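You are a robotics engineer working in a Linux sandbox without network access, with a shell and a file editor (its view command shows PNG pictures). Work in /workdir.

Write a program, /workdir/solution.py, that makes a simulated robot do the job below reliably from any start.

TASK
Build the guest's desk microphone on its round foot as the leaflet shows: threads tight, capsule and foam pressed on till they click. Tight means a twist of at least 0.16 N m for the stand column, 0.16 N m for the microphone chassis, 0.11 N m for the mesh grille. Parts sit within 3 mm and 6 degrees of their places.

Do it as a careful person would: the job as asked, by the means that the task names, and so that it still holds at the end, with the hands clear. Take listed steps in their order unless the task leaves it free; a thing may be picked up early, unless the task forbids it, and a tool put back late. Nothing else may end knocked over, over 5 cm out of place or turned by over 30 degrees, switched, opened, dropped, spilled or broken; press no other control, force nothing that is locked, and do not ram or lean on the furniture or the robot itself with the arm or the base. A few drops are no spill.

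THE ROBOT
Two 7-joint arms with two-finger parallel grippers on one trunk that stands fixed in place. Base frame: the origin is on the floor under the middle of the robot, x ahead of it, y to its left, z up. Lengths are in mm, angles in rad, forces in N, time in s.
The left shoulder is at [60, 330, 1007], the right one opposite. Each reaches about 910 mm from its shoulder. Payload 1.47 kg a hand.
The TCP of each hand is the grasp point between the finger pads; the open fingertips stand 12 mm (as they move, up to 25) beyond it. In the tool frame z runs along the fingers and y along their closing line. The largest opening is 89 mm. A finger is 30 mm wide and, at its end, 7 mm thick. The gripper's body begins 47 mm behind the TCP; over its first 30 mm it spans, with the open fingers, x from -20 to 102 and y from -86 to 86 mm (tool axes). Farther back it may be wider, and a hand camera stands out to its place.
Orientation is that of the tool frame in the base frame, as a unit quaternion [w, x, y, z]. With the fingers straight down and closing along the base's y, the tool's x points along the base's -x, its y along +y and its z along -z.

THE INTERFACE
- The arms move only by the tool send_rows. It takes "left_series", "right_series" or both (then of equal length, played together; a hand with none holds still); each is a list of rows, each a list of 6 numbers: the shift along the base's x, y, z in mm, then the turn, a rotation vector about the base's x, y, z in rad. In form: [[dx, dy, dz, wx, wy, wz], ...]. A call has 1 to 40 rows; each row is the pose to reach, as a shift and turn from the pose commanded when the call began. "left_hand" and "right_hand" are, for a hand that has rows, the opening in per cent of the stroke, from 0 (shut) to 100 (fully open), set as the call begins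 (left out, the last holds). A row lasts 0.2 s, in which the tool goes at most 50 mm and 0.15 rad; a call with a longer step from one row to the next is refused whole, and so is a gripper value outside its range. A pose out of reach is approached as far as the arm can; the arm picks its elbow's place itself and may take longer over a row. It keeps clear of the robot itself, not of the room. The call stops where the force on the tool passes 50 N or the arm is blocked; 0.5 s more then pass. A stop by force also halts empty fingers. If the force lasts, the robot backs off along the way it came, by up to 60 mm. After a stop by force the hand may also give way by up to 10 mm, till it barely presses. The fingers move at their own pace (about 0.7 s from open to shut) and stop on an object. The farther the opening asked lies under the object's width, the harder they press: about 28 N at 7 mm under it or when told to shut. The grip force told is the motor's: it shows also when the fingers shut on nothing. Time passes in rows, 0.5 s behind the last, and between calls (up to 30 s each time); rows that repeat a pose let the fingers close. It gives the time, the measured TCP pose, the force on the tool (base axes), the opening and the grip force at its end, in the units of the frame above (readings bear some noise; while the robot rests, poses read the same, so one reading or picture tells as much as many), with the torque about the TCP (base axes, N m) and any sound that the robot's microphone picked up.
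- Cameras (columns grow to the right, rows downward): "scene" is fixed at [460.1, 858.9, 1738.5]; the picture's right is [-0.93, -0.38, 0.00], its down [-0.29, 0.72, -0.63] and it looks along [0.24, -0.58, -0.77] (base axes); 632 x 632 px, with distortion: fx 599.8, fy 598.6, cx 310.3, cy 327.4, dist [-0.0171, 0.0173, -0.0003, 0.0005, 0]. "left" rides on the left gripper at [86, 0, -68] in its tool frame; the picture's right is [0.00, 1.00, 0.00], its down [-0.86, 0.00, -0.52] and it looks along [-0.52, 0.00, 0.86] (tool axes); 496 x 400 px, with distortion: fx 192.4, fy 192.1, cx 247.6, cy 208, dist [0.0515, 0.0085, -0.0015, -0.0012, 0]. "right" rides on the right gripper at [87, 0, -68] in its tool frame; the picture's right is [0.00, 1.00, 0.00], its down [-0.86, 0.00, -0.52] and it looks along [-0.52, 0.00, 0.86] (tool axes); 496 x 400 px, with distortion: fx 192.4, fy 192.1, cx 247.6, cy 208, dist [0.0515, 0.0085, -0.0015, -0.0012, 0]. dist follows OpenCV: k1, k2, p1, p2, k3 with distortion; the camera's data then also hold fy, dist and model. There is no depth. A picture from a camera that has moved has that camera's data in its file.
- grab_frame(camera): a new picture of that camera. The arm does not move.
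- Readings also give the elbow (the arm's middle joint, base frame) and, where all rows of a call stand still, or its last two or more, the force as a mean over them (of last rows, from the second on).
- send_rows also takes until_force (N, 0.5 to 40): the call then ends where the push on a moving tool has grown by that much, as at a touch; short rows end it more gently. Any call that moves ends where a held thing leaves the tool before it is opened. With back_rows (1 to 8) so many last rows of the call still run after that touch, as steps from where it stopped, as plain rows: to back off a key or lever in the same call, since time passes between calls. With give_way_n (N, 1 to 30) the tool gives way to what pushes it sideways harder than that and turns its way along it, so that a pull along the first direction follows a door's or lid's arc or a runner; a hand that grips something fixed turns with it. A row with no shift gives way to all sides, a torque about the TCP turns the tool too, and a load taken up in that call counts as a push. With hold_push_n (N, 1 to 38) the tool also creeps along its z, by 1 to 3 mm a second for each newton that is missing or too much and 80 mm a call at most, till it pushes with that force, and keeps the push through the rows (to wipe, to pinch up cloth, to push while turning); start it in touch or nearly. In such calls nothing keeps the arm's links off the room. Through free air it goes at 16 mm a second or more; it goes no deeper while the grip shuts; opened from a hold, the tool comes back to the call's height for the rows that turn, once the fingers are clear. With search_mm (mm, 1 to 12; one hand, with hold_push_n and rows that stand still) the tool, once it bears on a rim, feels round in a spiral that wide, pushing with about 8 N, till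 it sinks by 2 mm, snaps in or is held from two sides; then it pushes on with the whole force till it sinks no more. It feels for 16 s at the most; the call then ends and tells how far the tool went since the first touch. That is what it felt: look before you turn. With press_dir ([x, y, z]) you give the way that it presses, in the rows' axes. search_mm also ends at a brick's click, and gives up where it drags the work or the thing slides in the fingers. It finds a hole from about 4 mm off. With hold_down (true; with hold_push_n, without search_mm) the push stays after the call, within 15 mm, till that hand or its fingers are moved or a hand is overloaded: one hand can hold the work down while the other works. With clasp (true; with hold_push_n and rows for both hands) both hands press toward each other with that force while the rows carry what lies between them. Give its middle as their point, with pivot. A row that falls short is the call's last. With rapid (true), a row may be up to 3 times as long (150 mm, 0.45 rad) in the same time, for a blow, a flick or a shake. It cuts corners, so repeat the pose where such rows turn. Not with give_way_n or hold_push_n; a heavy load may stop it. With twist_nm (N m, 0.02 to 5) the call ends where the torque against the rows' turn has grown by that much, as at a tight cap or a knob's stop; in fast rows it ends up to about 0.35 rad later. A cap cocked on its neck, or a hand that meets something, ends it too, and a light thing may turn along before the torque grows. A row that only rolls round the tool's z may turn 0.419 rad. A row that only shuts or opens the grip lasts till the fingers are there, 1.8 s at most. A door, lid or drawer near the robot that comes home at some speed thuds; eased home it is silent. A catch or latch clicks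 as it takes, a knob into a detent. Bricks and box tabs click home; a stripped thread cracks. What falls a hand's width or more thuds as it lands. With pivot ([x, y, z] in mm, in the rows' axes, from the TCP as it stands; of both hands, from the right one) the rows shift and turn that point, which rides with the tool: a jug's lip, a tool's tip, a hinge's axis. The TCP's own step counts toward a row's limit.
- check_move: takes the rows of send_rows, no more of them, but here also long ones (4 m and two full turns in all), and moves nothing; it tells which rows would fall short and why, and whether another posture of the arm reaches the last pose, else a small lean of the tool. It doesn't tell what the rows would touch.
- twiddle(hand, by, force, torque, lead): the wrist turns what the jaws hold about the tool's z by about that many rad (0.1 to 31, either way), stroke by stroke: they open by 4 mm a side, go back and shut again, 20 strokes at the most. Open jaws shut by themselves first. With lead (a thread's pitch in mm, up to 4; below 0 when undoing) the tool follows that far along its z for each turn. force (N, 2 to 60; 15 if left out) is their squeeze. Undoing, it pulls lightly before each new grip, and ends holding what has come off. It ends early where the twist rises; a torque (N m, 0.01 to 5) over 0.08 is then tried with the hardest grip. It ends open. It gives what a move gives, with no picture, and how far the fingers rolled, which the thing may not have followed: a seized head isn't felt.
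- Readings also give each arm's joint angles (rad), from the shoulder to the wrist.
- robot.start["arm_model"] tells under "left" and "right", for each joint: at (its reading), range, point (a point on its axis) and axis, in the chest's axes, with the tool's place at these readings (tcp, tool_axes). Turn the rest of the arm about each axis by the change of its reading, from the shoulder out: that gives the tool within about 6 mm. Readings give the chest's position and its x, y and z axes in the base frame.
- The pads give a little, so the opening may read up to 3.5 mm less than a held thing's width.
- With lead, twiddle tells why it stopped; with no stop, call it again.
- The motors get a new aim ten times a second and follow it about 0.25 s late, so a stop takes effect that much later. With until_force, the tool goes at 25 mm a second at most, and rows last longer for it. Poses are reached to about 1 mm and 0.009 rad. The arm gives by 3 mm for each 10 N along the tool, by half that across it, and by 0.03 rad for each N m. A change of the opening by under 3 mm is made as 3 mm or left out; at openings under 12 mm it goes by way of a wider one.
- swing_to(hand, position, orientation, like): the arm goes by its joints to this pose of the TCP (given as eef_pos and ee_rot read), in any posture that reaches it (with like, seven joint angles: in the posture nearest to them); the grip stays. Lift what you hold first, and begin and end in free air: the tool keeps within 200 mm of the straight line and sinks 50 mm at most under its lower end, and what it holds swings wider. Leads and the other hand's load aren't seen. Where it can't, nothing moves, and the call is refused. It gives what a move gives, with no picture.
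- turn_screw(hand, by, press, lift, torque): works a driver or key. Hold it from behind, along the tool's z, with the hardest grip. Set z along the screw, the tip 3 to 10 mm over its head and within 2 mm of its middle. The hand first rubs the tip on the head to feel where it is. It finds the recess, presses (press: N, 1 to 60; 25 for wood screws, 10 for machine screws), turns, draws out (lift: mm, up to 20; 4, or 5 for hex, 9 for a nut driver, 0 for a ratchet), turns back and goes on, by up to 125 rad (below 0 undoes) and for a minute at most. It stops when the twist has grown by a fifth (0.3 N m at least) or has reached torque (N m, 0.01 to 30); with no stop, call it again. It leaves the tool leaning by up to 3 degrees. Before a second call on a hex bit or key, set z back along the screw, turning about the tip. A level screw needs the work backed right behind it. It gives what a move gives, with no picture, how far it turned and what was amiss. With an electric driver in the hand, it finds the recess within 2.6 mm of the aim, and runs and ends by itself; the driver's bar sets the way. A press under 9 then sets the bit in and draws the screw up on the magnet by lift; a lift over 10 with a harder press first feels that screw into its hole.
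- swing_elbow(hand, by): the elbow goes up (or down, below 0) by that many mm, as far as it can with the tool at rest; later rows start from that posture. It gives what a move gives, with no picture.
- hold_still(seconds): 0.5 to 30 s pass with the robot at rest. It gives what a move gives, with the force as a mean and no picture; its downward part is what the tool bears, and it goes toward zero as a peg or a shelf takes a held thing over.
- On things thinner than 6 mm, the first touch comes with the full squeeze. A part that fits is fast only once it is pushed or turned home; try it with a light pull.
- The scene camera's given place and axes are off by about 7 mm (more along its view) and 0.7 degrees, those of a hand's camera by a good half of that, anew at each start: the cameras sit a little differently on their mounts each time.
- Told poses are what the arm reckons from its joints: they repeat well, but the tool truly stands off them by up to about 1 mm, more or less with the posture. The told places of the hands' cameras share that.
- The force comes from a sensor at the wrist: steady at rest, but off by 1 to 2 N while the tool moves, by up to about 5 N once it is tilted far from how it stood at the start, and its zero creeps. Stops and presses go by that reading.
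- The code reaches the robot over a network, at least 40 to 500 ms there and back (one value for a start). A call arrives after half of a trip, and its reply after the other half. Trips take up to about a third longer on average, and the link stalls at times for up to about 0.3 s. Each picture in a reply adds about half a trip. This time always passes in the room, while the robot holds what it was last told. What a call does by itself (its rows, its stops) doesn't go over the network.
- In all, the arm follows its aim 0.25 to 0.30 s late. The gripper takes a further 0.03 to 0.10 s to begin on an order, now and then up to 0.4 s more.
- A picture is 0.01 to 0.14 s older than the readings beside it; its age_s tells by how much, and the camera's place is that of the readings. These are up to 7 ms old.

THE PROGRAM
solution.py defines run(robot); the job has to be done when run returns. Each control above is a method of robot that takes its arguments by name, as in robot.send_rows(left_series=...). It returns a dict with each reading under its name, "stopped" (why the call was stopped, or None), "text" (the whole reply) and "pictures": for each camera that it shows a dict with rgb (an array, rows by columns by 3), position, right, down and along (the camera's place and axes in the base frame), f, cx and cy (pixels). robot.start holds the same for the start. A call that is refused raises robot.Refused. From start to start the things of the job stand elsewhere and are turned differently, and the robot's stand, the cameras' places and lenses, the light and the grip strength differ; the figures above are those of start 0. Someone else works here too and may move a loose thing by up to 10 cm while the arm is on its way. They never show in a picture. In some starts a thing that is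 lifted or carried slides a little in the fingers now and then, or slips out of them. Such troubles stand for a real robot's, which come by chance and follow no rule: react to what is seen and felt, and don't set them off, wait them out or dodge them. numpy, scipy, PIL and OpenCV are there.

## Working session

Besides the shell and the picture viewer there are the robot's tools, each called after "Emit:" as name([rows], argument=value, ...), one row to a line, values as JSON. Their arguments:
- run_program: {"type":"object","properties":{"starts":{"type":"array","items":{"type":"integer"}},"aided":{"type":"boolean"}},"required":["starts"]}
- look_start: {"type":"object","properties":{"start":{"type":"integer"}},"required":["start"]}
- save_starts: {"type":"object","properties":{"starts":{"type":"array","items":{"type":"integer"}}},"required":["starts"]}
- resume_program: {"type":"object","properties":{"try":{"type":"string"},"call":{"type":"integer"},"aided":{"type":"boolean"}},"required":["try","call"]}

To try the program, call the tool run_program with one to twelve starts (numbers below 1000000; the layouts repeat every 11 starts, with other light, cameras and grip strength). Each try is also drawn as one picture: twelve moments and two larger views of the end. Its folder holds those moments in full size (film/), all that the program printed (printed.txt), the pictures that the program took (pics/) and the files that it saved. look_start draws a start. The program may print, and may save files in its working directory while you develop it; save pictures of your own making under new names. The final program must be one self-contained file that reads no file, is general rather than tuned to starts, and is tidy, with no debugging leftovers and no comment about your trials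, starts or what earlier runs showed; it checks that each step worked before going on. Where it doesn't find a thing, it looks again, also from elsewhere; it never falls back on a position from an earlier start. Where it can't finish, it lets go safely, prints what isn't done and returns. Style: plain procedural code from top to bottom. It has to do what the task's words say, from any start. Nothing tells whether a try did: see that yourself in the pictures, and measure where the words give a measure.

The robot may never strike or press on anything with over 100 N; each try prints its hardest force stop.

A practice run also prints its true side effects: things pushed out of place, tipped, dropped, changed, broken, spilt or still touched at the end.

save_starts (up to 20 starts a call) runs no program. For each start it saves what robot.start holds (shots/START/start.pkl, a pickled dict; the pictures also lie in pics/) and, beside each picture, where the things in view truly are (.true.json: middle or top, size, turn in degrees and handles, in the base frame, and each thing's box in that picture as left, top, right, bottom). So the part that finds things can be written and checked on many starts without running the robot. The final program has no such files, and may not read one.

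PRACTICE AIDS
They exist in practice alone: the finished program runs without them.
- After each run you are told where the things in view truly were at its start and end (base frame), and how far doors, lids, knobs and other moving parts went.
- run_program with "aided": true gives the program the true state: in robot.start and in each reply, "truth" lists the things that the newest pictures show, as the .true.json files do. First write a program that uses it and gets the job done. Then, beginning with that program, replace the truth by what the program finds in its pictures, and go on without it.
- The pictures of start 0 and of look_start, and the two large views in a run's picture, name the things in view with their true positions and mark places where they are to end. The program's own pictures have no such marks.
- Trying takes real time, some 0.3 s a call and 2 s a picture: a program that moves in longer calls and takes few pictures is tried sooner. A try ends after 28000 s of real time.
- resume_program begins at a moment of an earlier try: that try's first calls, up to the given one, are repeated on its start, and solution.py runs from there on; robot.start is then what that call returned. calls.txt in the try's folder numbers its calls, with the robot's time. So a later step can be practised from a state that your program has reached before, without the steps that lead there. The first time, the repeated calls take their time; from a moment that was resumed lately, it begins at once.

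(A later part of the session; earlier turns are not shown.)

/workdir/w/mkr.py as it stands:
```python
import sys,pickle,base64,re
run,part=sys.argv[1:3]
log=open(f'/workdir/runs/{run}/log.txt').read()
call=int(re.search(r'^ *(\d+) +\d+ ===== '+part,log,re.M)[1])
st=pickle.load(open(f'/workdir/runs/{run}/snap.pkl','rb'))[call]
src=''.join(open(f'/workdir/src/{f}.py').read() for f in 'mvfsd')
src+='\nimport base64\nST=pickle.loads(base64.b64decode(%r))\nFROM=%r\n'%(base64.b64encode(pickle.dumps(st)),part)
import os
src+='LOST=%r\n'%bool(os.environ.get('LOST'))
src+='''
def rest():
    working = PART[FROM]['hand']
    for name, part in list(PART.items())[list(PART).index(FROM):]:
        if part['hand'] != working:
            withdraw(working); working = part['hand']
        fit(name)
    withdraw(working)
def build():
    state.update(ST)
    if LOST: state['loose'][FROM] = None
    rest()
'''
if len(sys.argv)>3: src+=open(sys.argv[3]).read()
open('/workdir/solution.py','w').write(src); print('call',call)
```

```bash
cd /workdir && sed -n 380,760p src/s.py
```

```text
        settle(hand, spot + probe, state['held']['place'][1], .5)
        for level, step in (part['touch'] + 6, 4), (part['touch'] - 5 * (name != 'board'), 1.5):
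            depth = held_place(hand)[1][2] - level
            if depth > 0 and nudge(hand, -depth * UP, step, until_force=4):
                break
        if held_place(hand)[1][2] > part['entered'] and name not in FLAT and not any(probe):
            look_at_held(hand, picture(hand))
        if held_place(hand)[1][2] <= part['entered']:
            return True
        nudge(hand, 5 * UP)
    return False


def let_go(hand, name):
    state['held'] = None
    grip(hand, PART[name]['clear'])


def regrip(hand, name, back):
    """Takes a new, upright grip on a part that sits on its thread, with the wrist turned back.

    Gives the twist and the push that the free hand read meanwhile."""
    state['held'] = None
    grip(hand, PART[name]['held'] + 14)
    if abs(pose(hand)[4]) > .03:
        move(hand, np.r_[seat(name)[1][:2], PART[name]['touch'] + PART[name]['grip'], pose(hand)[3], 0])
    roll(hand, back)
    settle(hand, seat(name)[1])
    twist = np.mean([send(hand, [np.zeros(6)])[hand + '_torque'][2] for _ in range(1 if back else 4)])
    free = twist, push(hand)
    grip(hand, 0)
    if abs(width(hand) - PART[name]['held']) > 4:
        raise Trouble('the fingers lost it on the thread')
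    return free


def wrist_room(hand, name, needed):
    """Makes room for the wrist to turn on, and gives it. The chassis can be gripped anew only after half a turn."""
    ahead = outward(hand, seat(name)[1])
    if pose(hand)[3] - needed < ahead - 2.6:
        regrip(hand, name, np.pi if name == 'chassis' else ahead + 2.4 - pose(hand)[3])
    return pose(hand)[3] - ahead + 2.6


def run_down(hand, name, step):
    """Turns the part down its thread in long strokes, till shortly before it tightens."""
    if abs(pose(hand)[4]) > .03:
        regrip(hand, name, 0)
    left, lead = THREAD_TURN - .25, (PART[name]['touch'] - PART[name]['seat']) / THREAD_TURN
    while left > .05:
        stroke = min(left, wrist_room(hand, name, min(left, 1)))
        if roll(hand, -stroke, lead * stroke, step, twist_nm=.2):
            break
        left -= stroke


def tighten(hand, name):
    """Turns the part on in small steps, until the wrist feels a twist well over the one that counts as tight."""
    tight, wanted, bearing = THREAD[name]
    wrist_room(hand, name, 1.6 if name == 'column' else 1)
    free_twist, free_push = regrip(hand, name, 0)
    for _ in range(5):
        if abs(push(hand) - free_push - bearing) > 1.5:
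            nudge(hand, (push(hand) - free_push - bearing) / 2.5 * UP)
    felt = [0.] * 12
    for _ in range(120):
        wrist_room(hand, name, .1)
        roll(hand, -.08 if max(felt[-2:]) < .05 else -.025)
        felt.append(state['reply'][hand + '_torque'][2] - free_twist)
        if np.mean(felt[-3:]) > wanted or np.mean(felt[-12:]) > tight + .04:
            print('The %s is tight at %.2f N m.' % (name, np.mean(felt[-3:])))
            return
    raise Trouble('the thread does not tighten')


def press(hand):
    """Presses straight down, a little harder each time, until it clicks."""
    free = push(hand)
    for _ in range(15):
        if not state['clicked'] and push(hand) - free < 32:
            nudge(hand, -2 * UP, 1)
    nudge(hand, max(0, push(hand) - free) / 1.5 * UP)


def over_work(name):
    """The height of the TCP at which the empty fingers clear the work, with this part on it."""
    return max(PART[n]['seat'] + PART[n]['height'] for n in state['built'] + [name]) + 36


def press_home(hand, name):
    """Presses with the fingertips on a part that has not clicked yet, or has come out of its click."""
    top = seat(name)[1] + PART[name]['height'] * UP
    yaw = outward(hand, top)
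    pitch = least_pitch(hand, top + 38 * UP, yaw)
    for _ in range(2):
        if not state['clicked']:
            travel(hand, np.r_[top + 14 * UP - tool_axes(yaw, pitch) @ [-12 * (pitch > 0), 0, 24], yaw, pitch], 12)
            nudge(hand, -28 * UP, 2, until_force=3)
            press(hand)
            nudge(hand, 16 * UP)
    if not state['clicked']:
        raise Trouble('the %s did not click' % name)


def look_at_seat(hand, name):
    """Where the part is seen on the work, or None. The board is looked at from the side of its face."""
    if name == 'board':
        ahead = outward(hand, seat(name)[1])
        travel(hand, [*seat(name)[1][:2], tcp(hand)[2] + 5, ahead + wrap(heading(seat(name)) + np.pi / 2 - ahead, np.pi), 0])
    views, others = [picture(hand)], things(name)
    look_at_work(views, (SHAPE[name], seat(name)))
    spins = np.arange(-.75, .76, .05) if name in ('cube', 'mount') else np.arange(-1.55, 1.56, .1) if name == 'chassis' else [0]
    place = best_place(views, name, [shifted(seat(name), turn=spin * UP) for spin in spins], np.outer(np.arange(-1, 40), UP), others)
    place = refine(views, SHAPE[name], place, [.5, .5, 2, 0, 0, .05 * any(spins)], others)
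    return place if fit_score(views, name, place, others) > SEEN else None


def sits(name, place):
    """Whether a part is seen in its seat. Its height was felt more exactly than a picture shows it."""
    spin = wrap(heading(place) - heading(seat(name)) - LEAD.get(name, 0)) if name in ('cube', 'mount') else 0
    return place[1][2] < PART[name]['seat'] + 9 and abs(spin) < .065


def take_again(hand, name, place):
    """Grips a part that lies on the work."""
    ahead = outward(hand, place[1])
    yaw = ahead + wrap(heading(place) + np.pi / 2 * (name == 'chassis') - ahead, PERIOD.get(name, .01))
    hold = np.r_[place[1] + PART[name]['grip'] * UP, yaw, 0]
    move(hand, np.r_[hold[:2], tcp(hand)[2], hold[3:]], PART[name]['clear'])
    descend(hand, hold)
    take_hold(hand, name, place)


def fit_part(hand, name, place):
    """Fits a part from where it stands, or from the place on the work where it lies already, and checks it."""
    state['clicked'] = bool(place) and state['clicked']
    if not place:
        pick_up(hand, name)
        bring_over(hand, name)
    elif name in THREAD or not sits(name, place):
        take_again(hand, name, place)
    on_thread = place and name in THREAD and place[1][2] < PART[name]['entered']
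    if state['held'] and not on_thread and not lower(hand, name):
        raise Trouble('it does not go into its place')
    if name in THREAD:
        state['held'] = None
        run_down(hand, name, .1 if place else .39)
        tighten(hand, name)
    elif name == 'capsule' and state['held']:
        press(hand)
    let_go(hand, name)
    nudge(hand, max(0, over_work(name) - tcp(hand)[2]) * UP)
    if name in CLICKING:
        press_home(hand, name)
    place = look_at_seat(hand, name)
    if not place or not sits(name, place):
        raise Trouble('it is not seen in its seat')
    if name == 'chassis':
        state['spin']['chassis'] = state['spin']['board'] = wrap(heading(place) - heading(state['foot']), np.pi)


# The pop screen

def push_foot_back():
    """Slides the microphone back to where the foot stood, with two fingertips on its rim."""
    turn, spot = state['foot']
    hand = 'right' if spot[1] > -10 else 'left'
    behind = np.r_[spot + [-112, 0, 27.5], -np.pi * SIDE[hand], -.35]
    travel(hand, moved(behind, [-30, 0, 40]), 60)
    move(hand, behind, step=10)
    nudge(hand, [state['drawn'] + 22, 0, 0], 5, until_force=30)
    state.update(foot=(turn, spot + [tcp(hand)[0] - behind[0] - 22, 0, 0]), drawn=0)
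    nudge(hand, [-40, 0, 10])
    withdraw(hand)


def look_at_socket(hand, yaw):
    travel(hand, np.r_[seat('screen')[1] + turned(yaw * UP) @ [-125, 0, 80], yaw, .7], 60)
    return picture(hand)


def pinch_pose(place, pitch):
    """The pose that pinches the top of the screen's disc, so that it hangs straight."""
    yaw = wrap(heading(place) + np.pi / 2, np.pi)
    pitch -= place[0][:, 2] @ tool_axes(yaw)[:, 0]
    return np.r_[place[1] + 190 * place[0][:, 2] - 31 * tool_axes(yaw, pitch)[:, 2], yaw, pitch]


def pick_up_screen(hand, pitch):
    for _ in range(3):
        expected, views = state['loose']['screen'], []
        for x, y, z, yaw, tilt in (-100, 110, 230, -.6, .65), (-100, 15, 255, 0, .55):
            travel(hand, np.r_[expected[1] + [x, y, z], yaw, tilt], 60)
            views.append(picture(hand))
        score, place = find_part(views, 'screen', level_grid(120, 120, 3) + expected[1])
        if score < 2 * SEEN:
            raise Trouble('it is no longer where it was seen')
        state['loose']['screen'] = place
        if np.linalg.norm(place[1] - expected[1]) < 15:
            break
    hold = moved(pinch_pose(place, pitch), 133 * (UP - place[0][:, 2]))
    move(hand, moved(hold, -50 * tool_axes(*hold[3:])[:, 2]), 40)
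    descend(hand, hold)
    free = load(hand)
    take_hold(hand, 'screen', place)
    nudge(hand, 55 * UP, 5)
    if load(hand) - free > 2.3:
        raise Trouble('the tray comes up with it')


def look_at_plug(hand, other):
    """The holding hand cannot see the plug, so the other one looks at it and at the socket from two sides."""
    place = state['loose']['screen'] = held_place(hand)
    views = [look_at_socket(other, yaw) for yaw in sorted((.7, 1.5), key=lambda a: abs(a - pose(other)[3]))]
    state['loose']['screen'] = None
    look_at_work(views, (SHAPE['screen'], place))
    disc = place[1] + 200 * place[0][:, 2]
    shifts = np.vstack([level_grid(20, 20, 1) + z * UP for z in range(-9, 10)])
    plug = place[1] + shifts[agreement(views, SHAPE['screen'][:2], place, things(), shifts).argmax()]
    swing = turned(np.cross(place[0][:, 2], disc - plug) / 200)
    turn, origin = refine(views, SHAPE['screen'], (swing @ place[0], plug), [2, 2, 2, .01, .01, .02], things())
    state['held']['place'] = axes(hand).T @ turn, (origin - tcp(hand)) @ axes(hand)


def plug_in(hand, other):
    """Carries the screen round the near side of the microphone and sets its plug into the socket."""
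    goal, turn = placing_pose(hand, PART['screen']['mouth'] + 17), state['foot'][0]
    move(hand, [moved(goal, turn @ shift) for shift in ((-115, -88, 0), (-20, -88, 0), (12, -60, 0), (2, 0, 0))], step=15)
    for attempt in range(6):
        look_at_plug(hand, other)
        near = np.linalg.norm((held_place(hand)[1] - seat('screen')[1])[:2]) < 4
        move(hand, placing_pose(hand, PART['screen']['mouth'] + 10), step=5)
        if near or attempt > 1:
            if lower(hand, 'screen'):
                return
            nudge(hand, 8 * UP)
    raise Trouble('its plug does not go into the socket')


def look_at_screen(hand, other):
    """How the screen is seen to lean in its socket, or None. One camera looks along its disc, the other at its face."""
    travel(hand, np.r_[seat('screen')[1] + [-100, 0, 240], 0, .5], PART['screen']['clear'])
    travel(other, np.r_[seat('screen')[1] + [-10, -145, 190], 1.5, .9], 60)
    views, solids, lean = [picture(hand), picture(other)], SHAPE['screen'][1:], np.zeros(3)
    for view, axis in zip(views, np.eye(3)[[1, 0]]):
        others = things('foot') + [(solids, seat('screen'))]
        state['foot'] = refine([view], SHAPE['foot'], state['foot'], [1, 1, 0, 0, 0, 0], others, (2, 1.5, 1.5))
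        lean = max(lean + np.outer(np.linspace(-.06, .06, 61), axis),
                   key=lambda turn: agreement([view], solids, shifted(seat('screen'), turn=turn), things())[0])
    place, heights = shifted(seat('screen'), turn=lean), np.outer(np.arange(-3, 25), UP)
    scores = agreement(views, solids, place, things(), heights)
    return place if scores.max() > .2 and heights[scores.argmax(), 2] < 9 else None


def set_upright(hand, place, pitch):
    """Pinches the leaning screen and stands it straight."""
    hold, upright = pinch_pose(place, pitch), pinch_pose(seat('screen'), pitch)
    move(hand, moved(hold, -55 * tool_axes(*hold[3:])[:, 2]), 21)
    descend(hand, hold)
    grip(hand, 0)
    move(hand, [moved(upright, 3 * UP), moved(upright, -UP)], step=2)


def fit_screen(hand, other, place):
    """Fits the screen on the microphone at its own place, and sees that it stands upright in the play of its socket."""
    if state['drawn'] > 15:
        push_foot_back()
    pitch = least_pitch(hand, seat('screen')[1] + [-12, 0, 255], 0, (.45, .55, .65, .75))
    if not place:
        look_at_work([look_at_socket(other, 1.5)])
        pick_up_screen(hand, pitch)
        plug_in(hand, other)
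    for allowed in .016, .016, .018, .018, .02, .022:
        if place:
            set_upright(hand, place, pitch)
        state['held'] = None
        send(hand, np.zeros((6, 6)), 12.5)
        let_go(hand, 'screen')
        nudge(hand, -60 * axes(hand)[:, 2])
        place = look_at_screen(hand, other)
        if not place:
            raise Trouble('it is not seen in its socket')
        if np.linalg.norm(place[0][:2, 2]) < allowed:
            return
    raise Trouble('it leans in its socket')


# The whole job

def free_hand(hand):
    """Sets down what the hand still holds where it was taken, and lifts the empty fingers clear."""
    if state['held'] and state['held']['hand'] == hand:
        name, source = state['held']['name'], state['held']['source']
        if np.linalg.norm(tcp(hand)[:2] - source[:2]) > 10:
            nudge(hand, max(0, carrying_level(name) - held_place(hand)[1][2]) * UP, 5, until_force=12)
            travel(hand, moved(source, 48 * UP))
        move(hand, moved(source, -5 * UP), step=4, until_force=4)
        let_go(hand, name)
    elif squeeze(hand) > 1:
        grip(hand, width(hand) + 12)
    nudge(hand, np.clip(1030 - tcp(hand)[2], 1, 60) * UP)


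def find_again(hand, name, attempt):
    """Looks for a part anew, from other spots at each attempt. Gives its place if it is on the work, else None."""
    spot = seat(name)[1]
    if attempt > 1 or np.linalg.norm((tcp(hand) - spot)[:2]) < (120 if name == 'screen' else 60):
        if name == 'screen':
            place = look_at_screen(hand, 'right')
        else:
            yaw = outward(hand, spot) + attempt % 3 - 1
            travel(hand, [*spot[:2], min(over_work(name) + 25, 1035), yaw, 0], PART[name]['clear'])
            place = look_at_seat(hand, name)
        if place:
            return place
    withdraw(hand)
    unfold(hand)
    map_parts(hand, overview(hand, (attempt - 1) % 3))
    if not state['loose'][name]:
        raise Trouble('it is not to be seen standing anywhere')
    return None


def fit(name):
    """Fits one part, beginning anew after each trouble."""
    hand = PART[name]['hand']
    for attempt in range(8):
        try:
            if attempt:
                free_hand(hand)
            place = find_again(hand, name, attempt) if attempt or not state['loose'][name] else None
            if name == 'screen':
                fit_screen(hand, 'right', place)
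            else:
                fit_part(hand, name, place)
            state['built'].append(name)
            return
        except Trouble as trouble:
            print('The %s: %s.' % (name, trouble))
    raise Trouble('the %s could not be fitted' % name)


def build():
    for hand in SIDE:
        unfold(hand)
    views = {'left': survey('left')}
    withdraw('left')
    views['right'] = survey('right')
    draw_foot_near('right')
    calibrate('right')
    withdraw('right')
    calibrate('left')
    for hand in SIDE:
        map_parts(hand, views[hand])
    working = 'left'
    for name, part in PART.items():
        if part['hand'] != working:
            withdraw(working)
            working = part['hand']
        fit(name)
    withdraw(working)
    press_home('right', 'foam')


def run(robot):
    state.update(robot=robot, reply=robot.start, foot=None, drawn=0., trays={}, far=2000., loose={}, held=None, built=[],
                 spin={}, clicked=False, mount={hand: np.zeros(6) for hand in SIDE}, white={hand: np.ones(3) for hand in SIDE})
    try:
        build()
        print('The microphone is built.')
    except (Trouble, robot.Refused) as trouble:
        print('Stopped: %s. Not fitted: %s.' % (trouble, ', '.join(name for name in PART if name not in state['built']) or 'nothing'))
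    for hand in SIDE:
        try:
            free_hand(hand)
            withdraw(hand)
        except (Trouble, robot.Refused) as trouble:
            print('The %s hand could not be taken back: %s.' % (hand, trouble))
```

```bash
cd /workdir && cat src/v.py src/f.py src/d.py; cat w/sm.sh
```

```text
# Seeing

def picture(hand):
    view = dict(state['robot'].grab_frame(camera=hand)['pictures'][hand])
    view.update(hand=hand, tcp=tcp(hand), axes=axes(hand), width=width(hand))
    return prepare(view)


def prepare(view):
    view['smooth'] = cv2.GaussianBlur(np.float32(view['rgb']), (0, 0), .8)
    slope = np.stack([cv2.Scharr(view['smooth'], -1, *d, scale=1 / 32) for d in ((1, 0), (0, 1))], -1)
    size = np.linalg.norm(slope, axis=-1)
    slope = np.take_along_axis(slope, size.argmax(-1)[..., None, None], 2)[:, :, 0]
    view['slope'] = slope / (size.max(-1)[..., None] + 3)
    half, tip = view['width'] / 2, fingertip(view['width'])
    view['fingers'] = [block((-24, -54, -100), (24, 54, -45))]
    for side in (1, -1):
        view['fingers'] += [block((-16, side * (half - 1), -47), (16, side * (half + 15), tip + 1)),
                            block((-20, side * (half + 5), -80), (20, side * (half + 50), -12))]
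    return view


def camera(view):
    """The camera's axes (as rows) and place, with the measured error of its mount taken out."""
    error = state['mount'][view['hand']]
    told = np.array([view['right'], view['down'], view['along']], float)
    return turned(error[3:]) @ told, view['position'] + error[:3] @ told


def project(view, points):
    turn, place = camera(view)
    x, y, depth = np.moveaxis((points - place) @ turn.T, -1, 0)
    x, y = np.where(depth > 5, [x, y] / np.maximum(depth, 5), 3).clip(-3, 3)
    k1, k2, p1, p2, k3 = view['dist']
    r = x * x + y * y
    gain = 1 + r * (k1 + r * (k2 + r * k3))
    gain = np.where(r < 4, gain, 3)
    u = x * gain + 2 * p1 * x * y + p2 * (r + 2 * x * x)
    v = y * gain + p1 * (r + 2 * y * y) + 2 * p2 * x * y
    return np.stack([u * view['f'] + view['cx'], v * view['fy'] + view['cy']], -1)


def sample(image, pixels):
    flat = np.float32(pixels).reshape(-1, 2)
    grid = np.resize(flat, (len(flat) // 1000 + 1, 1000, 2))
    values = cv2.remap(image, grid, None, cv2.INTER_LINEAR).reshape(-1, *image.shape[2:])
    return values[:len(flat)].reshape(pixels.shape[:-1] + image.shape[2:])


def hidden(solids, points, eye):
    """Which points the solids hide from the eye."""
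    blocked = np.zeros(len(points), bool)
    for solid in solids:
        start = (points - solid['at']) @ solid['turn']
        ray = (eye - points) @ solid['turn'] + 1e-9
        cuts = np.sort([(solid['low'] + .3 - start) / ray, (solid['high'] - .3 - start) / ray], 0)
        enter, leave = cuts[0].max(1).clip(0), cuts[1].min(1).clip(None, 1)
        hit = enter < leave
        if 'radii' in solid:
            nearest = -(start * ray)[:, :2].sum(1) / (ray[:, :2] ** 2).sum(1)
            radii = [np.linalg.norm((start + ray * t[:, None])[:, :2], axis=1) for t in (nearest.clip(enter, leave), enter, leave)]
            hit &= (radii[0] < min(solid['radii']) - .3) & (np.maximum(radii[1], radii[2]) > solid['bore'] + .3)
        blocked |= hit
    return blocked


def outline(solids, eye, spacing=2.):
    """Points on the edges and contours that the eye sees, with their directions."""
    points, ways, circles = [], [], set()
    for solid in solids:
        low, high, lines, curves = solid['low'], solid['high'], [], []
        if 'radii' in solid:
            (below, above), bore = solid['radii'], solid['bore']
            for radius, level in (below, low[2]), (above, high[2]), (bore, low[2]), (bore, high[2]):
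                if (radius, level + solid['at'][2]) in circles:
                    continue
                circles.add((radius, level + solid['at'][2]))
                angle = np.linspace(0, 2 * np.pi, int(2 * np.pi * radius / spacing), endpoint=False)
                c, s, zero = np.cos(angle), np.sin(angle), 0 * angle
                curves.append((np.c_[radius * c, radius * s, zero + level], np.c_[-s, c, zero]))
            x, y, z = (eye - solid['at']) @ solid['turn']
            cosine = (below + (above - below) * (z - low[2]) / (high[2] - low[2])) / (np.hypot(x, y) + 1e-9)
            for angle in np.arctan2(y, x) + np.arccos(cosine) * np.array([1, -1]) if abs(cosine) < 1 else ():
                out = np.array([np.cos(angle), np.sin(angle)])
                lines.append((np.r_[below * out, low[2]], np.r_[above * out, high[2]]))
        else:
            corners = [np.where([k & 1, k & 2, k & 4], high, low) for k in range(8)]
            lines = [(corners[k], corners[k | bit]) for k in range(8) for bit in (1, 2, 4) if not k & bit]
        for a, b in lines:
            length = np.linalg.norm(b - a)
            steps = np.arange(spacing / 2, length, spacing)[:, None]
            curves.append((a + (b - a) * steps / length, (b - a) / length + 0 * steps))
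        points += [p @ solid['turn'].T + solid['at'] for p, _ in curves]
        ways += [w @ solid['turn'].T for _, w in curves]
    points, ways = np.vstack(points), np.vstack(ways)
    seen = ~hidden(solids, points, eye)
    return points[seen], ways[seen]


def in_sight(view, points, others=()):
    eye, pixels = camera(view)[1], project(view, points)
    seen = ((pixels > 4) & (pixels < np.array(view['rgb'].shape[1::-1]) - 5)).all(-1)
    for solids, (turn, origin) in [(view['fingers'], (view['axes'], view['tcp'])), *others]:
        seen &= ~hidden(solids, (points - origin) @ turn, (eye - origin) @ turn)
    return seen


def edges(view, solids, place, others=()):
    """The visible edge points of a thing in its own axes, and the normals of their pictures."""
    turn, origin = place
    eye = (camera(view)[1] - origin) @ turn
    points, ways = outline(solids, eye, np.linalg.norm(eye) / 100)
    seen = in_sight(view, points @ turn.T + origin, others)
    points, ways = points[seen], ways[seen]
    along = project(view, (points + ways * .5) @ turn.T + origin) - project(view, points @ turn.T + origin)
    return points, along[:, ::-1] * [1, -1] / (np.linalg.norm(along, axis=1, keepdims=True) + 1e-9)


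def support(view, solids, place, shifts, others=()):
    """For each shift of the thing, the sum of the picture's agreement with its edges; and the number of edge points."""
    points, normals = edges(view, solids, place, others)
    slope = sample(view['slope'], project(view, points @ place[0].T + place[1] + shifts[:, None]))
    agreement = np.abs((slope * normals).sum(-1)) - np.abs(slope[..., 0] * normals[:, 1] - slope[..., 1] * normals[:, 0])
    return agreement.sum(-1), len(points)


def nearest_edges(view, pixels, normals, reach):
    """The strongest edge on each normal, as an offset in pixels and a weight."""
    steps = np.arange(-reach - 1, reach + 1.1, .5)
    profile = sample(view['smooth'], pixels[:, None] + normals[:, None] * steps[:, None])
    rise = np.linalg.norm(profile[:, 2:] - profile[:, :-2], axis=-1)
    rise = cv2.blur(rise, (3, 1))
    peaks = (rise[:, 1:-1] >= rise[:, :-2]) & (rise[:, 1:-1] > rise[:, 2:])
    best = (rise[:, 1:-1] * peaks * np.exp(-.5 * (steps[2:-2] / reach) ** 2)).argmax(1)
    a, b, c = (rise[np.arange(len(best)), best + k] for k in range(3))
    offset = steps[best + 2] + (.25 * (c - a) / (2 * b - a - c + 1e-6)).clip(-.5, .5)
    return offset, peaks.any(1) * b ** 2 / (b ** 2 + 100)


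def normal_equations(view, solids, place, reach, others=()):
    """Least squares of one picture's edges for the thing's place and the camera's mount."""
    points, normals = edges(view, solids, place, others)
    if len(points) < 5:
        return np.zeros((12, 12)), np.zeros(12)
    pixels = project(view, points @ place[0].T + place[1])
    offset, weight = nearest_edges(view, pixels, normals, reach)
    slopes, mount = [], state['mount'][view['hand']]
    for change in np.diag([.1, .1, .1, .001, .001, .001] * 2):
        turn, origin = shifted(place, change[:3], change[3:6])
        state['mount'][view['hand']] = mount + change[6:]
        slopes.append(((project(view, points @ turn.T + origin) - pixels) * normals).sum(1) / change.sum())
    state['mount'][view['hand']] = mount
    slopes = np.array(slopes)
    weight = weight / (1 + (offset / (.35 * reach)) ** 2)
    return slopes * weight @ slopes.T, slopes * weight @ offset


def refine(views, solids, place, freedom, others=(), reaches=(3, 3, 2, 2, 1.5, 1.5)):
    """Fits a thing's edges to the pictures; freedom is how far it may shift and turn in its own axes."""
    stiffness, total = 1 / np.maximum(freedom, 1e-6) ** 2, np.zeros(6)
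    for reach in reaches:
        sums = [normal_equations(view, solids, place, reach, others) for view in views]
        change = np.linalg.solve(sum(s[0][:6, :6] for s in sums) + np.diag(stiffness), sum(s[1][:6] for s in sums) - stiffness * total)
        place, total = shifted(place, change[:3], change[3:]), total + change
    return place


def agreement(views, solids, place, others=(), shifts=np.zeros((1, 3))):
    sums = [support(view, solids, place, shifts, others) for view in views]
    return sum(s[0] for s in sums) / (sum(s[1] for s in sums) + 10)


def level_grid(span_x, span_y, step):
    x, y = np.mgrid[-(span_x // step):span_x // step + 1, -(span_y // step):span_y // step + 1] * step
    return np.c_[x.ravel(), y.ravel(), np.zeros(x.size)]


def fit_mount(views, solids, place, others=()):
    """Finds how the camera sits on its hand, and the foot's place, from pictures of the foot at several poses."""
    hand = views[0]['hand']
    state['mount'][hand] = np.zeros(6)
    layers = [level_grid(27, 27, 1.5) + z * UP for z in np.arange(-27, 27.1, 1.5)]
    layer = max(layers, key=lambda shifts: sum(agreement([view], solids, place, others, shifts).max() for view in views[::2]))
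    seen = [layer[agreement([view], solids, place, others, layer).argmax()] for view in views]
    rows = [np.c_[np.eye(3)[:, :2], -camera(view)[0].T] for view in views]
    rough = np.linalg.lstsq(np.vstack(rows), np.hstack(seen), rcond=None)[0]
    place, total = (place[0], place[1] + np.r_[rough[:2], 0]), np.r_[np.zeros(6), rough[2:], np.zeros(3)]
    stiffness = 1 / np.array([50, 50, .1, 1e-6, 1e-6, .3, 3, 3, 3, .004, .004, .004]) ** 2
    for reach in (3, 3, 2, 2, 2, 1.5, 1.5, 1.5):
        state['mount'][hand] = total[6:]
        sums = [normal_equations(view, solids, place, reach, others) for view in views]
        change = np.linalg.solve(sum(s[0] for s in sums) + np.diag(stiffness), sum(s[1] for s in sums) - stiffness * total)
        place, total = shifted(place, change[:3], change[3:6]), total + change
    state['mount'][hand] = total[6:]
    return place


# Finding

def filling(solids, count=70):
    """Points spread evenly through the solids."""
    points = []
    for solid in solids:
        reach = max(solid.get('radii', [1e3]))
        low, high = np.maximum(solid['low'], [-reach, -reach, -1e3]), np.minimum(solid['high'], [reach, reach, 1e3])
        inner = np.random.default_rng(0).uniform(low, high, (int(np.prod(high - low) ** .67) + 5, 3))
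        if 'radii' in solid:
            radius = np.hypot(inner[:, 0], inner[:, 1])
            inner = inner[(radius < reach) & (radius >= solid['bore'])]
        points.append(inner @ solid['turn'].T + solid['at'])
    points = np.vstack(points)
    return points[np.linspace(0, len(points) - 1, count).astype(int)]


# The piece of each thing that has its look; hues as middle, spread and least saturation; the turn after which
# a part that is not round looks the same.
LOOK = dict(SHAPE, cube=[drum(26, 33, 36, bore=14)], mount=CORDS, capsule=SHAPE['capsule'][1:],
            screen=[drum(4, 24, 46), drum(1, 46, 100)], contacts=[block((-11, -1, 1.5), (11, 1, 6.5))])
FILLING = {name: filling(solids) for name, solids in LOOK.items()}
HUE = dict(ring=(20, 11, .5), cube=(172, 18, .25), board=(135, 28, .25), sleeve=(221, 14, .45), capsule=(48, 13, .3),
           foam=(0, 10, .55), contacts=(75, 35, .2))
PERIOD = dict(cube=np.pi / 2, mount=np.pi / 2, chassis=np.pi, board=np.pi, screen=np.pi)
# The board and the screen lean in the slots that hold them on their trays.
LEAN = dict(board=(.05, 0, 0), screen=(0, .03, 0))


def likeness(view, name):
    """For each pixel, from 0 to 1, whether it has the look of that thing."""
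    if name not in view:
        rgb = view['smooth'] / state['white'][view['hand']]
        grey = rgb.mean(-1) / np.percentile(rgb.mean(-1), 92)
        hue, saturation, _ = cv2.split(cv2.cvtColor(np.float32(rgb), cv2.COLOR_RGB2HSV))
        if name in HUE:
            middle, spread, least = HUE[name]
            like = (np.abs(wrap(hue - middle, 360)) < spread) & (saturation > least)
        elif name == 'tray':
            like = (grey > .7) & (saturation < .2)
        elif name == 'mount':
            like = cv2.morphologyEx(rgb @ [2, -1, -1] / (rgb.sum(-1) + 50), cv2.MORPH_TOPHAT, np.ones((11, 11))) * 12 - .3
        elif name == 'socket':
            like = ((.55 - grey) * 5) * (saturation < .35)
        elif name == 'screen':
            like = (cv2.morphologyEx(grey, cv2.MORPH_BLACKHAT, np.ones((17, 17))) * 5 - .2) * (saturation < .35) * (grey < .55)
        elif name == 'grille':
            pits = cv2.morphologyEx(grey, cv2.MORPH_BLACKHAT, np.ones((7, 7)))
            like = cv2.blur(np.float32((pits > .05) & (saturation < .2)), (7, 7)) * 3
        else:
            soft = cv2.GaussianBlur(rgb, (0, 0), 1.2)
            warmth = 1.5 * (soft @ [1, 1, -2]) / (soft.sum(-1) + 50)
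            like = ((warmth - .008) * 50) * (saturation < .22) * (grey > .3)
        view[name] = np.float32(like).clip(0, 1)
    return view[name]


def coverage(views, name, place, others=(), shifts=np.zeros((1, 3))):
    """For each shift of the thing, how much of it lies on pixels that have its look. The capsule's top may glare."""
    others = list(others) + [([drum(15.8, 28, 29)], place)] * (name == 'capsule')
    points, total, count = FILLING[name] @ place[0].T + place[1], np.zeros(len(shifts)), 3
    for view in views:
        seen = points[in_sight(view, points, others)]
        total, count = total + sample(likeness(view, name), project(view, seen + shifts[:, None])).sum(-1), count + len(seen)
    return total / count


def best_place(views, name, places, shifts, others=()):
    scores = np.array([agreement(views, SHAPE[name], place, others, shifts) + .6 * coverage(views, name, place, others, shifts)
                       for place in places])
    which, where = np.unravel_index(scores.argmax(), scores.shape)
    return places[which][0], places[which][1] + shifts[where]


def fit_score(views, name, place, others=()):
    return agreement(views, SHAPE[name], place, others)[0] * coverage(views, name, place, others)[0]


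def peaks(spots, heat, count):
    found, heat = [], heat.copy()
    least = max(.5 * heat.max(), .05)
    while len(found) < count and heat.max() > least:
        found.append(spots[heat.argmax()])
        heat[np.linalg.norm(spots - found[-1], axis=1) < 25] = -1
    return found


def find_tray(views, hand):
    """A tray is a light oblong with a darker desk all round it."""
    spots = level_grid(160, 200, 8) + [620, 300 * SIDE[hand], DESK + 4]
    border = np.array([(x, y, 0) for x in np.linspace(-1, 1, 9) for y in np.linspace(-1, 1, 7) if max(abs(x), abs(y)) == 1])
    best = (-np.inf, None)
    for yaw in np.radians(np.arange(-114, -65, 4)):
        inner, outer = ([sample(likeness(view, 'tray'), project(view, spots[:, None] + (border * size) @ turned((0, 0, yaw)).T))
                         for view in views] for size in ((150, 100, 0), (170, 120, 0)))
        heat = np.mean(inner, (0, 2)) - np.mean(outer, (0, 2))
        if heat.max() > best[0]:
            best = (heat.max(), standing(*spots[heat.argmax(), :2], yaw, DESK))
    places = [shifted(best[1], z * UP, a * UP) for z in (-8, -4, 0, 4, 8) for a in (-.04, -.02, 0, .02, .04)]
    place = refine(views, SHAPE['tray'], best_place(views, 'tray', places, level_grid(10, 10, 2.5)), [5, 5, 5, 0, 0, .05])
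    return place if best[0] > .25 else None


def floor_at(spot):
    for turn, origin in state['trays'].values():
        if (np.abs((spot - origin) @ turn)[:2] < (160, 110)).all():
            return TRAY
    return FOOT_TOP if state['foot'] and np.linalg.norm((state['foot'][1] - spot)[:2]) < 75 else DESK


def find_foot(views, middle, span):
    """The foot's place, looked for within span of the middle."""
    disc, shifts, place = SHAPE['foot'][:2], level_grid(span, span, 3), standing(*middle[:2], 0, DESK)
    shift = shifts[np.hstack([agreement(views, disc, place, (), some) for some in np.array_split(shifts, 10)]).argmax()]
    place = refine(views, disc, shifted(place, shift), [3, 3, 2, 0, 0, 0])
    places = [shifted(place, turn=a * UP) for a in np.radians(np.arange(0, 360, 2))]
    place = max(places, key=lambda p: agreement(views, SHAPE['foot'][3:], p)[0]
                + np.mean([sample(likeness(view, 'socket'), project(view, p[1] + p[0] @ [60, 0, 32])) for view in views]))
    place = refine(views, SHAPE['foot'], place, [3, 3, 2, 0, 0, .1])
    return (place[0], np.r_[place[1][:2], DESK]) if agreement(views, SHAPE['foot'], place)[0] > .35 else None


def find_standing(views, name, spots):
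    """How well a standing part fits near these spots, and its best place there."""
    others = things(name) + [([drum(2000, 0, 15)], standing(0, 0))] * (name == 'board')
    spots = np.c_[spots[:, :2], np.full(len(spots), TRAY)]
    for solids, place in things(name, 'foot'):
        spots = spots[np.min([distance(solids, place, spots + z * UP) for z in (5, 35)], 0) > 5]
    weights = [in_sight(view, spots + FILLING[name].mean(0), others) for view in views]
    heat = sum(weight * sample(likeness(view, name), project(view, spots[:, None] + FILLING[name][::2])).mean(-1)
               for view, weight in zip(views, weights)) / (np.sum(weights, 0) + .2)
    lean = np.array(LEAN.get(name, (0, 0, 0)))
    best = (0., None)
    for spot in peaks(spots, heat, 3):
        places = [shifted(standing(*spot[:2], yaw, floor_at(spot)), turn=side * lean)
                  for yaw in np.arange(0, PERIOD.get(name, .1), .131) for side in ((-1, 0, 1) if name in LEAN else [0])]
        place = best_place(views, name, places, level_grid(12, 12, 2), others)
        place = best_place(views, name, [place], level_grid(5, 5, .7), others)
        place = refine(views, SHAPE[name], place, [2, 2, .3, *(lean[:2] + lean.max()) / 2, .1 * (name in PERIOD)], others)
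        best = max(best, (fit_score(views, name, place, others), place), key=lambda found: found[0])
    return best


def lies(place):
    return place[0][2, 2] < .5


def find_fallen_board(views, spots, way=np.zeros(3)):
    """How well the board fits lying near these spots, flat or propped up at one end, and its best place there.

    Where its contacts do not show, its upper end is taken to point this way."""
    others, spots, best = things('board'), np.c_[spots[:, :2], np.full(len(spots), TRAY + 3)], (0., None)
    heat = np.max([sample(likeness(view, 'board'), project(view, spots[:, None] + level_grid(20, 20, 8))).mean(-1) for view in views], 0)
    for spot in peaks(spots, heat, 3):
        middles = [shifted(standing(*spot[:2], yaw, floor_at(spot) + 1 + 27 * abs(slope)), turn=(np.pi / 2 + slope, 0, 0))
                   for yaw in np.arange(0, np.pi, .131) for slope in (-.26, 0, .26)]
        place = best_place(views, 'board', [shifted(middle, -27 * UP) for middle in middles], level_grid(20, 20, 2), others)
        for _ in range(2):
            place = refine(views, SHAPE['board'], place, [3, 3, 3, .1, .1, .1], others)
        ends = place, shifted(place, 54 * UP, (0, np.pi, 0))
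        place = max(ends, key=lambda end: coverage(views, 'contacts', end, others)[0] + .1 * end[0][:, 2] @ way)
        best = max(best, (fit_score(views, 'board', place, others), place), key=lambda found: found[0])
    return best


def find_part(views, name, spots, expected=None):
    """How well a part fits near these spots, and its best place there. The thin board may have fallen over."""
    if expected:
        return find_fallen_board(views, spots, expected[0][:, 2]) if lies(expected) else find_standing(views, name, spots)
    score, place = find_fallen_board(views, spots) if name == 'board' else (0, None)
    return max(find_standing(views, name, spots), (score - .15, place), key=lambda found: found[0])


# ---- debug wrapper (not part of the final program)
import pickle, time, copy, traceback, sys
np.set_printoptions(precision=1, suppress=True, linewidth=250)
SH, TR, LOG, SNAP, NC, LAST = [], {}, [], {}, [0], [0]
HELP = False
def _log(*a): LOG.append('%4d %5.0f ' % (NC[0], state['reply']['time_s']) + ' '.join(str(round(x, 2)) if isinstance(x, float) else str(x) for x in a))
def _truth(r):
    for t in r.get('truth') or []:
        n = t['name'].split()[-1]; TR['foam' if n == 'windscreen' else n] = t
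def _st(): return copy.deepcopy({k: v for k, v in state.items() if k not in ('robot', 'reply')})
def _t(n):
    if n not in TR or 'foot' not in TR: return ''
    t, f = TR[n], TR['foot']
    return '<%s %d %d z%d y%d t%d>' % (n, t['centre'][0] - f['centre'][0] * (n != 'foot'), t['centre'][1] - f['centre'][1] * (n != 'foot'), t['foot_top_z'][0], t['yaw'], t['tilt'])
def _err(n, pl):
    if pl is None or n not in TR: return np.full(4, np.nan)
    t = TR[n]; c = pl[1] + pl[0][:, 2] * (PART[n]['height'] / 2 if n in PART else 22)
    return np.r_[c - t['centre'], np.degrees(wrap(heading(pl) - np.radians(t['yaw']), PERIOD.get(n, 2 * np.pi))) if n in PERIOD or n == 'foot' else 0]
class Proxy:
    def __init__(self, robot): self.r, self.start, self.Refused = robot, robot.start, robot.Refused; _truth(robot.start)
    def __getattr__(self, k):
        def call(**kw):
            r = getattr(self.r, k)(**kw); NC[0] += 1; _truth(r)
            if k != 'grab_frame':
                h = kw.get('hand') or ('left' if 'left_series' in kw else 'right')
                ex = [l[:40] if 'changed by as much' in l else l[:200] for l in r['text'].split('\n') if not l.startswith(('time_s', 'left_', 'right_', 'chest', 'left joints', 'right joints'))]
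                names = [f.name for f in traceback.extract_stack()[:-1] if f.name not in ('w', 'send', 'run', 'build', '<module>', '_run_code', '_run_module_as_main')][-3:]
                n = state['held']['name'] if state['held'] else state.get('doing')
                _log('   .', '/'.join(names), h[0], len(kw.get(h + '_series', [])), np.array(r[h + '_eef_pos']), 'F', np.array(r[h + '_ft_force']), r[h + '_torque'][2], 'w', r[h + '_grip_width'], 'q', np.array(r[h + '_joint angles'][4:]), _t(n), _t('mount') + _t('column') if n == 'chassis' and 'tighten' in names and len(kw[h + '_series']) == 1 else '', ex or '')
            return r
        return call
def _wrap(name, after=None, before=None):
    f = globals()[name]
    def w(*a, **k):
        if before: before(*a)
        r = f(*a, **k)
        o = after(r, *a) if after else None
        return r if o is None else o
    globals()[name] = w
def _pic(v, h):
    p = {k: x for k, x in v.items() if k not in ('smooth', 'slope', 'fingers')}; p['rgb'] = cv2.imencode('.png', p['rgb'])[1]
    names = [f.name for f in traceback.extract_stack()[:-1] if f.name not in ('w', '_pic')]
    SH.append(dict(p, tag=names[-1], call=NC[0], truth=dict(TR), state=_st())); v['n'] = len(SH) - 1; LAST[0] = v
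def _fp(r, views, n, spots, *a):
    e = _err(n, r[1]); bad = not np.linalg.norm(e[:3]) < (12 if len(views) > 2 else 3) or abs(e[3]) > 6 or r[0] < SEEN
    _log('find', n, [v['n'] for v in views], float(r[0]), e, 'BAD' if bad and n in TR else '')
    if bad and HELP and n in TR and TR[n]['tilt'] < 5: return 1., standing(*TR[n]['centre'][:2], np.radians(TR[n]['yaw']), TR[n]['foot_top_z'][0])
def _begin(n):
    state['doing'] = n; SNAP[NC[0]] = _st(); _log('=====', n)
_wrap('picture', _pic); _wrap('find_part', _fp)
_wrap('find_foot', lambda r, v, *a: _log('foot', [x['n'] for x in v], _err('foot', r)))
_wrap('calibrate', lambda r, h: _log('cal', h, state['mount'][h][:3], _err('foot', state['foot']), _t('foot')))
_wrap('look_at_work', lambda r, v, *a: _log('work', [x['n'] for x in v], state['foot'][1], _err('foot', state['foot'])))
_wrap('take_hold', lambda r, h, n, p: _log('hold', n, width(h), pose(h)[3:], state['held']['place'][1], _err(n, held_place(h))))
_wrap('look_at_held', lambda r, h, v: _log('held', v['n'], state['held']['place'][1], _err(state['held']['name'], held_place(h))))
_wrap('look_at_plug', lambda r, h, o: _log('plug', state['held']['place'][1], held_place(h)[1] - seat('screen')[1], held_place(h)[0][:2, 2] * 57.3, _err('screen', held_place(h))))
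_wrap('lower', lambda r, h, n: _log('lowered', held_place(h)[1] - seat(n)[1], _t(n), state['clicked']))
_wrap('look_at_seat', lambda r, h, n: _log('seated', len(SH) - 1, r and np.array([r[1][2] - PART[n]['seat'], 57.3 * wrap(heading(r) - heading(seat(n))), 100 * fit_score(LAST, n, r, things(n))]), _t(n), state['clicked']))
_wrap('look_at_screen', lambda r, h, o: _log('lean', len(SH) - 1, r and r[0][:2, 2] * 114, _t('screen')))
_wrap('tighten', lambda r, h, n: _log('tight', n, _t(n), _t('foot'), _t('column'), _t('mount')))
_wrap('fit', None, _begin)
_print = print
def print(s): _log('SAY' if 'tight at' in s or 'is built' in s else 'TROUBLE', s, _t(state.get('doing')) if 'tight' not in s else '')
_run = run
def run(robot):
    try: _run(Proxy(robot))
    except Exception: LOG.append(traceback.format_exc()); _print('crash')
    finally:
        _log('end', *[_t(n) for n in ['foot', *PART]], 'cpu', round(time.process_time()))
        pickle.dump(SH, open('shots.pkl', 'wb')); pickle.dump(SNAP, open('snap.pkl', 'wb')); open('log.txt', 'w').write('\n'.join(LOG) + '\n')
for d in /workdir/runs/$1*; do echo "--- $(basename $d)"; grep -E "BAD|TROUBLE|Traceback|Error|NOTE" $d/log.txt | cut -c1-150 | awk '{k=$3 $4 ($3=="find"?"":$5 $7 $8); if (c[k]++<2) print}'; grep -E "^ *[0-9]+ +[0-9]+ end" $d/log.txt | sed 's/ t0>/>/g; s/ 0 0 / /g; s/[<>]//g; s/\(ring\|sleeve\|capsule\|grille\|foam\)\([^y]*\) y-\?[0-9]*/\1\2/g'; done
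```

```bash
cd /workdir && sed -i 's/seat(.screen.)\[1\] + \[-10, -145, 190\], 1.5, .9\]/seat('"'"'screen'"'"')[1] + [-10, -150, 205], 1.5, .9]/' src/s.py && grep -n "\-150, 205" src/s.py && python3 w/mkr.py 038_start77 screen
```

```text
622:    travel(other, np.r_[seat('screen')[1] + [-10, -150, 205], 1.5, .9], 60)
call 426
```

Emit:
resume_program(try="038_start77", call=426, aided=true)

```text
start 77: the program ran to its end; ended at 906 s after 51 calls; force stops 0; side effects: none; picture: runs/040_start77/film.png
truly, at the start (base frame, mm): damper ring middle [583.0, 150.0, 759.0], turned -87.0 degrees; logo cube middle [572.0, 360.0, 772.0], turned -87.0 degrees; shock mount middle [669.0, 325.0, 775.0], turned -87.0 degrees; preamp board middle [580.0, -376.0, 781.0], turned -95.0 degrees; body sleeve middle [587.0, -276.0, 786.0], turned -95.0 degrees; pop screen middle [698.0, 149.0, 868.0], turned -87.0 degrees; stand column middle [577.0, 255.0, 795.0], turned -87.0 degrees; microphone chassis middle [596.0, -177.0, 798.0], turned -95.0 degrees; microphone capsule middle [695.0, -185.0, 769.0], turned -95.0 degrees; mesh grille middle [687.0, -285.0, 779.0], turned -95.0 degrees; foam windscreen middle [679.0, -384.0, 781.0], turned -95.0 degrees; mug middle [610.0, 780.0, 797.0], turned 110.0 degrees; dial middle [680.0, 630.0, 798.0], turned to 0.0 degrees (shut 0.0, open 355.0); microphone parts tray middle [637.0, -281.0, 758.0], turned -95.0 degrees; kitchen timer middle [680.0, 630.0, 767.0], turned -80.0 degrees; tall glass middle [770.0, 790.0, 825.0], turned -90.0 degrees
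truly, at the end (base frame, mm): logo cube middle [665.0, 0.0, 798.0], turned -89.0 degrees; shock mount middle [666.0, 1.0, 863.0], turned -89.0 degrees; body sleeve middle [667.0, 0.0, 902.0], turned -97.0 degrees; pop screen middle [667.0, -60.0, 884.0], turned -90.0 degrees; microphone chassis middle [666.0, 0.0, 894.0], turned -87.0 degrees; foam windscreen middle [666.0, 0.0, 967.0], turned -93.0 degrees; stand parts tray middle [632.0, 263.0, 762.0], turned -87.0 degrees; microphone parts tray middle [639.0, -281.0, 758.0], turned -94.0 degrees; guest boom swivel middle [804.0, 171.0, 847.0], turned to -0.0 degrees (shut 0.0, open 40.0); host boom swivel middle [814.0, -187.0, 847.0], turned to -0.0 degrees (shut 0.0, open 40.0); dial middle [680.0, 630.0, 798.0], turned to 0.0 degrees (shut 0.0, open 355.0); binder clip middle [810.0, -290.0, 758.0], turned -70.0 degrees
truly, parts that move: dial turns from 0 (shut) to 355 (open) degrees: 0 at the start, 0 to 0 on the way, 0 at the end; guest fader slides from 0 (shut) to 60 (open) mm: 60 at the start, 60 to 60 on the way, 60 at the end; guest boom swivel turns from 0 (shut) to 40 (open) degrees: -0 at the start, -0 to -0 on the way, -0 at the end; host boom swivel turns from 0 (shut) to 40 (open) degrees: -0 at the start, -0 to -0 on the way, -0 at the end; guest mute button slides from 0 (shut) to 2 (open) mm: -0 at the start, -0 to -0 on the way, -0 at the end; host boom arm turns from 0 (shut) to 45 (open) degrees: -0 at the start, -0 to -0 on the way, -0 at the end
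```

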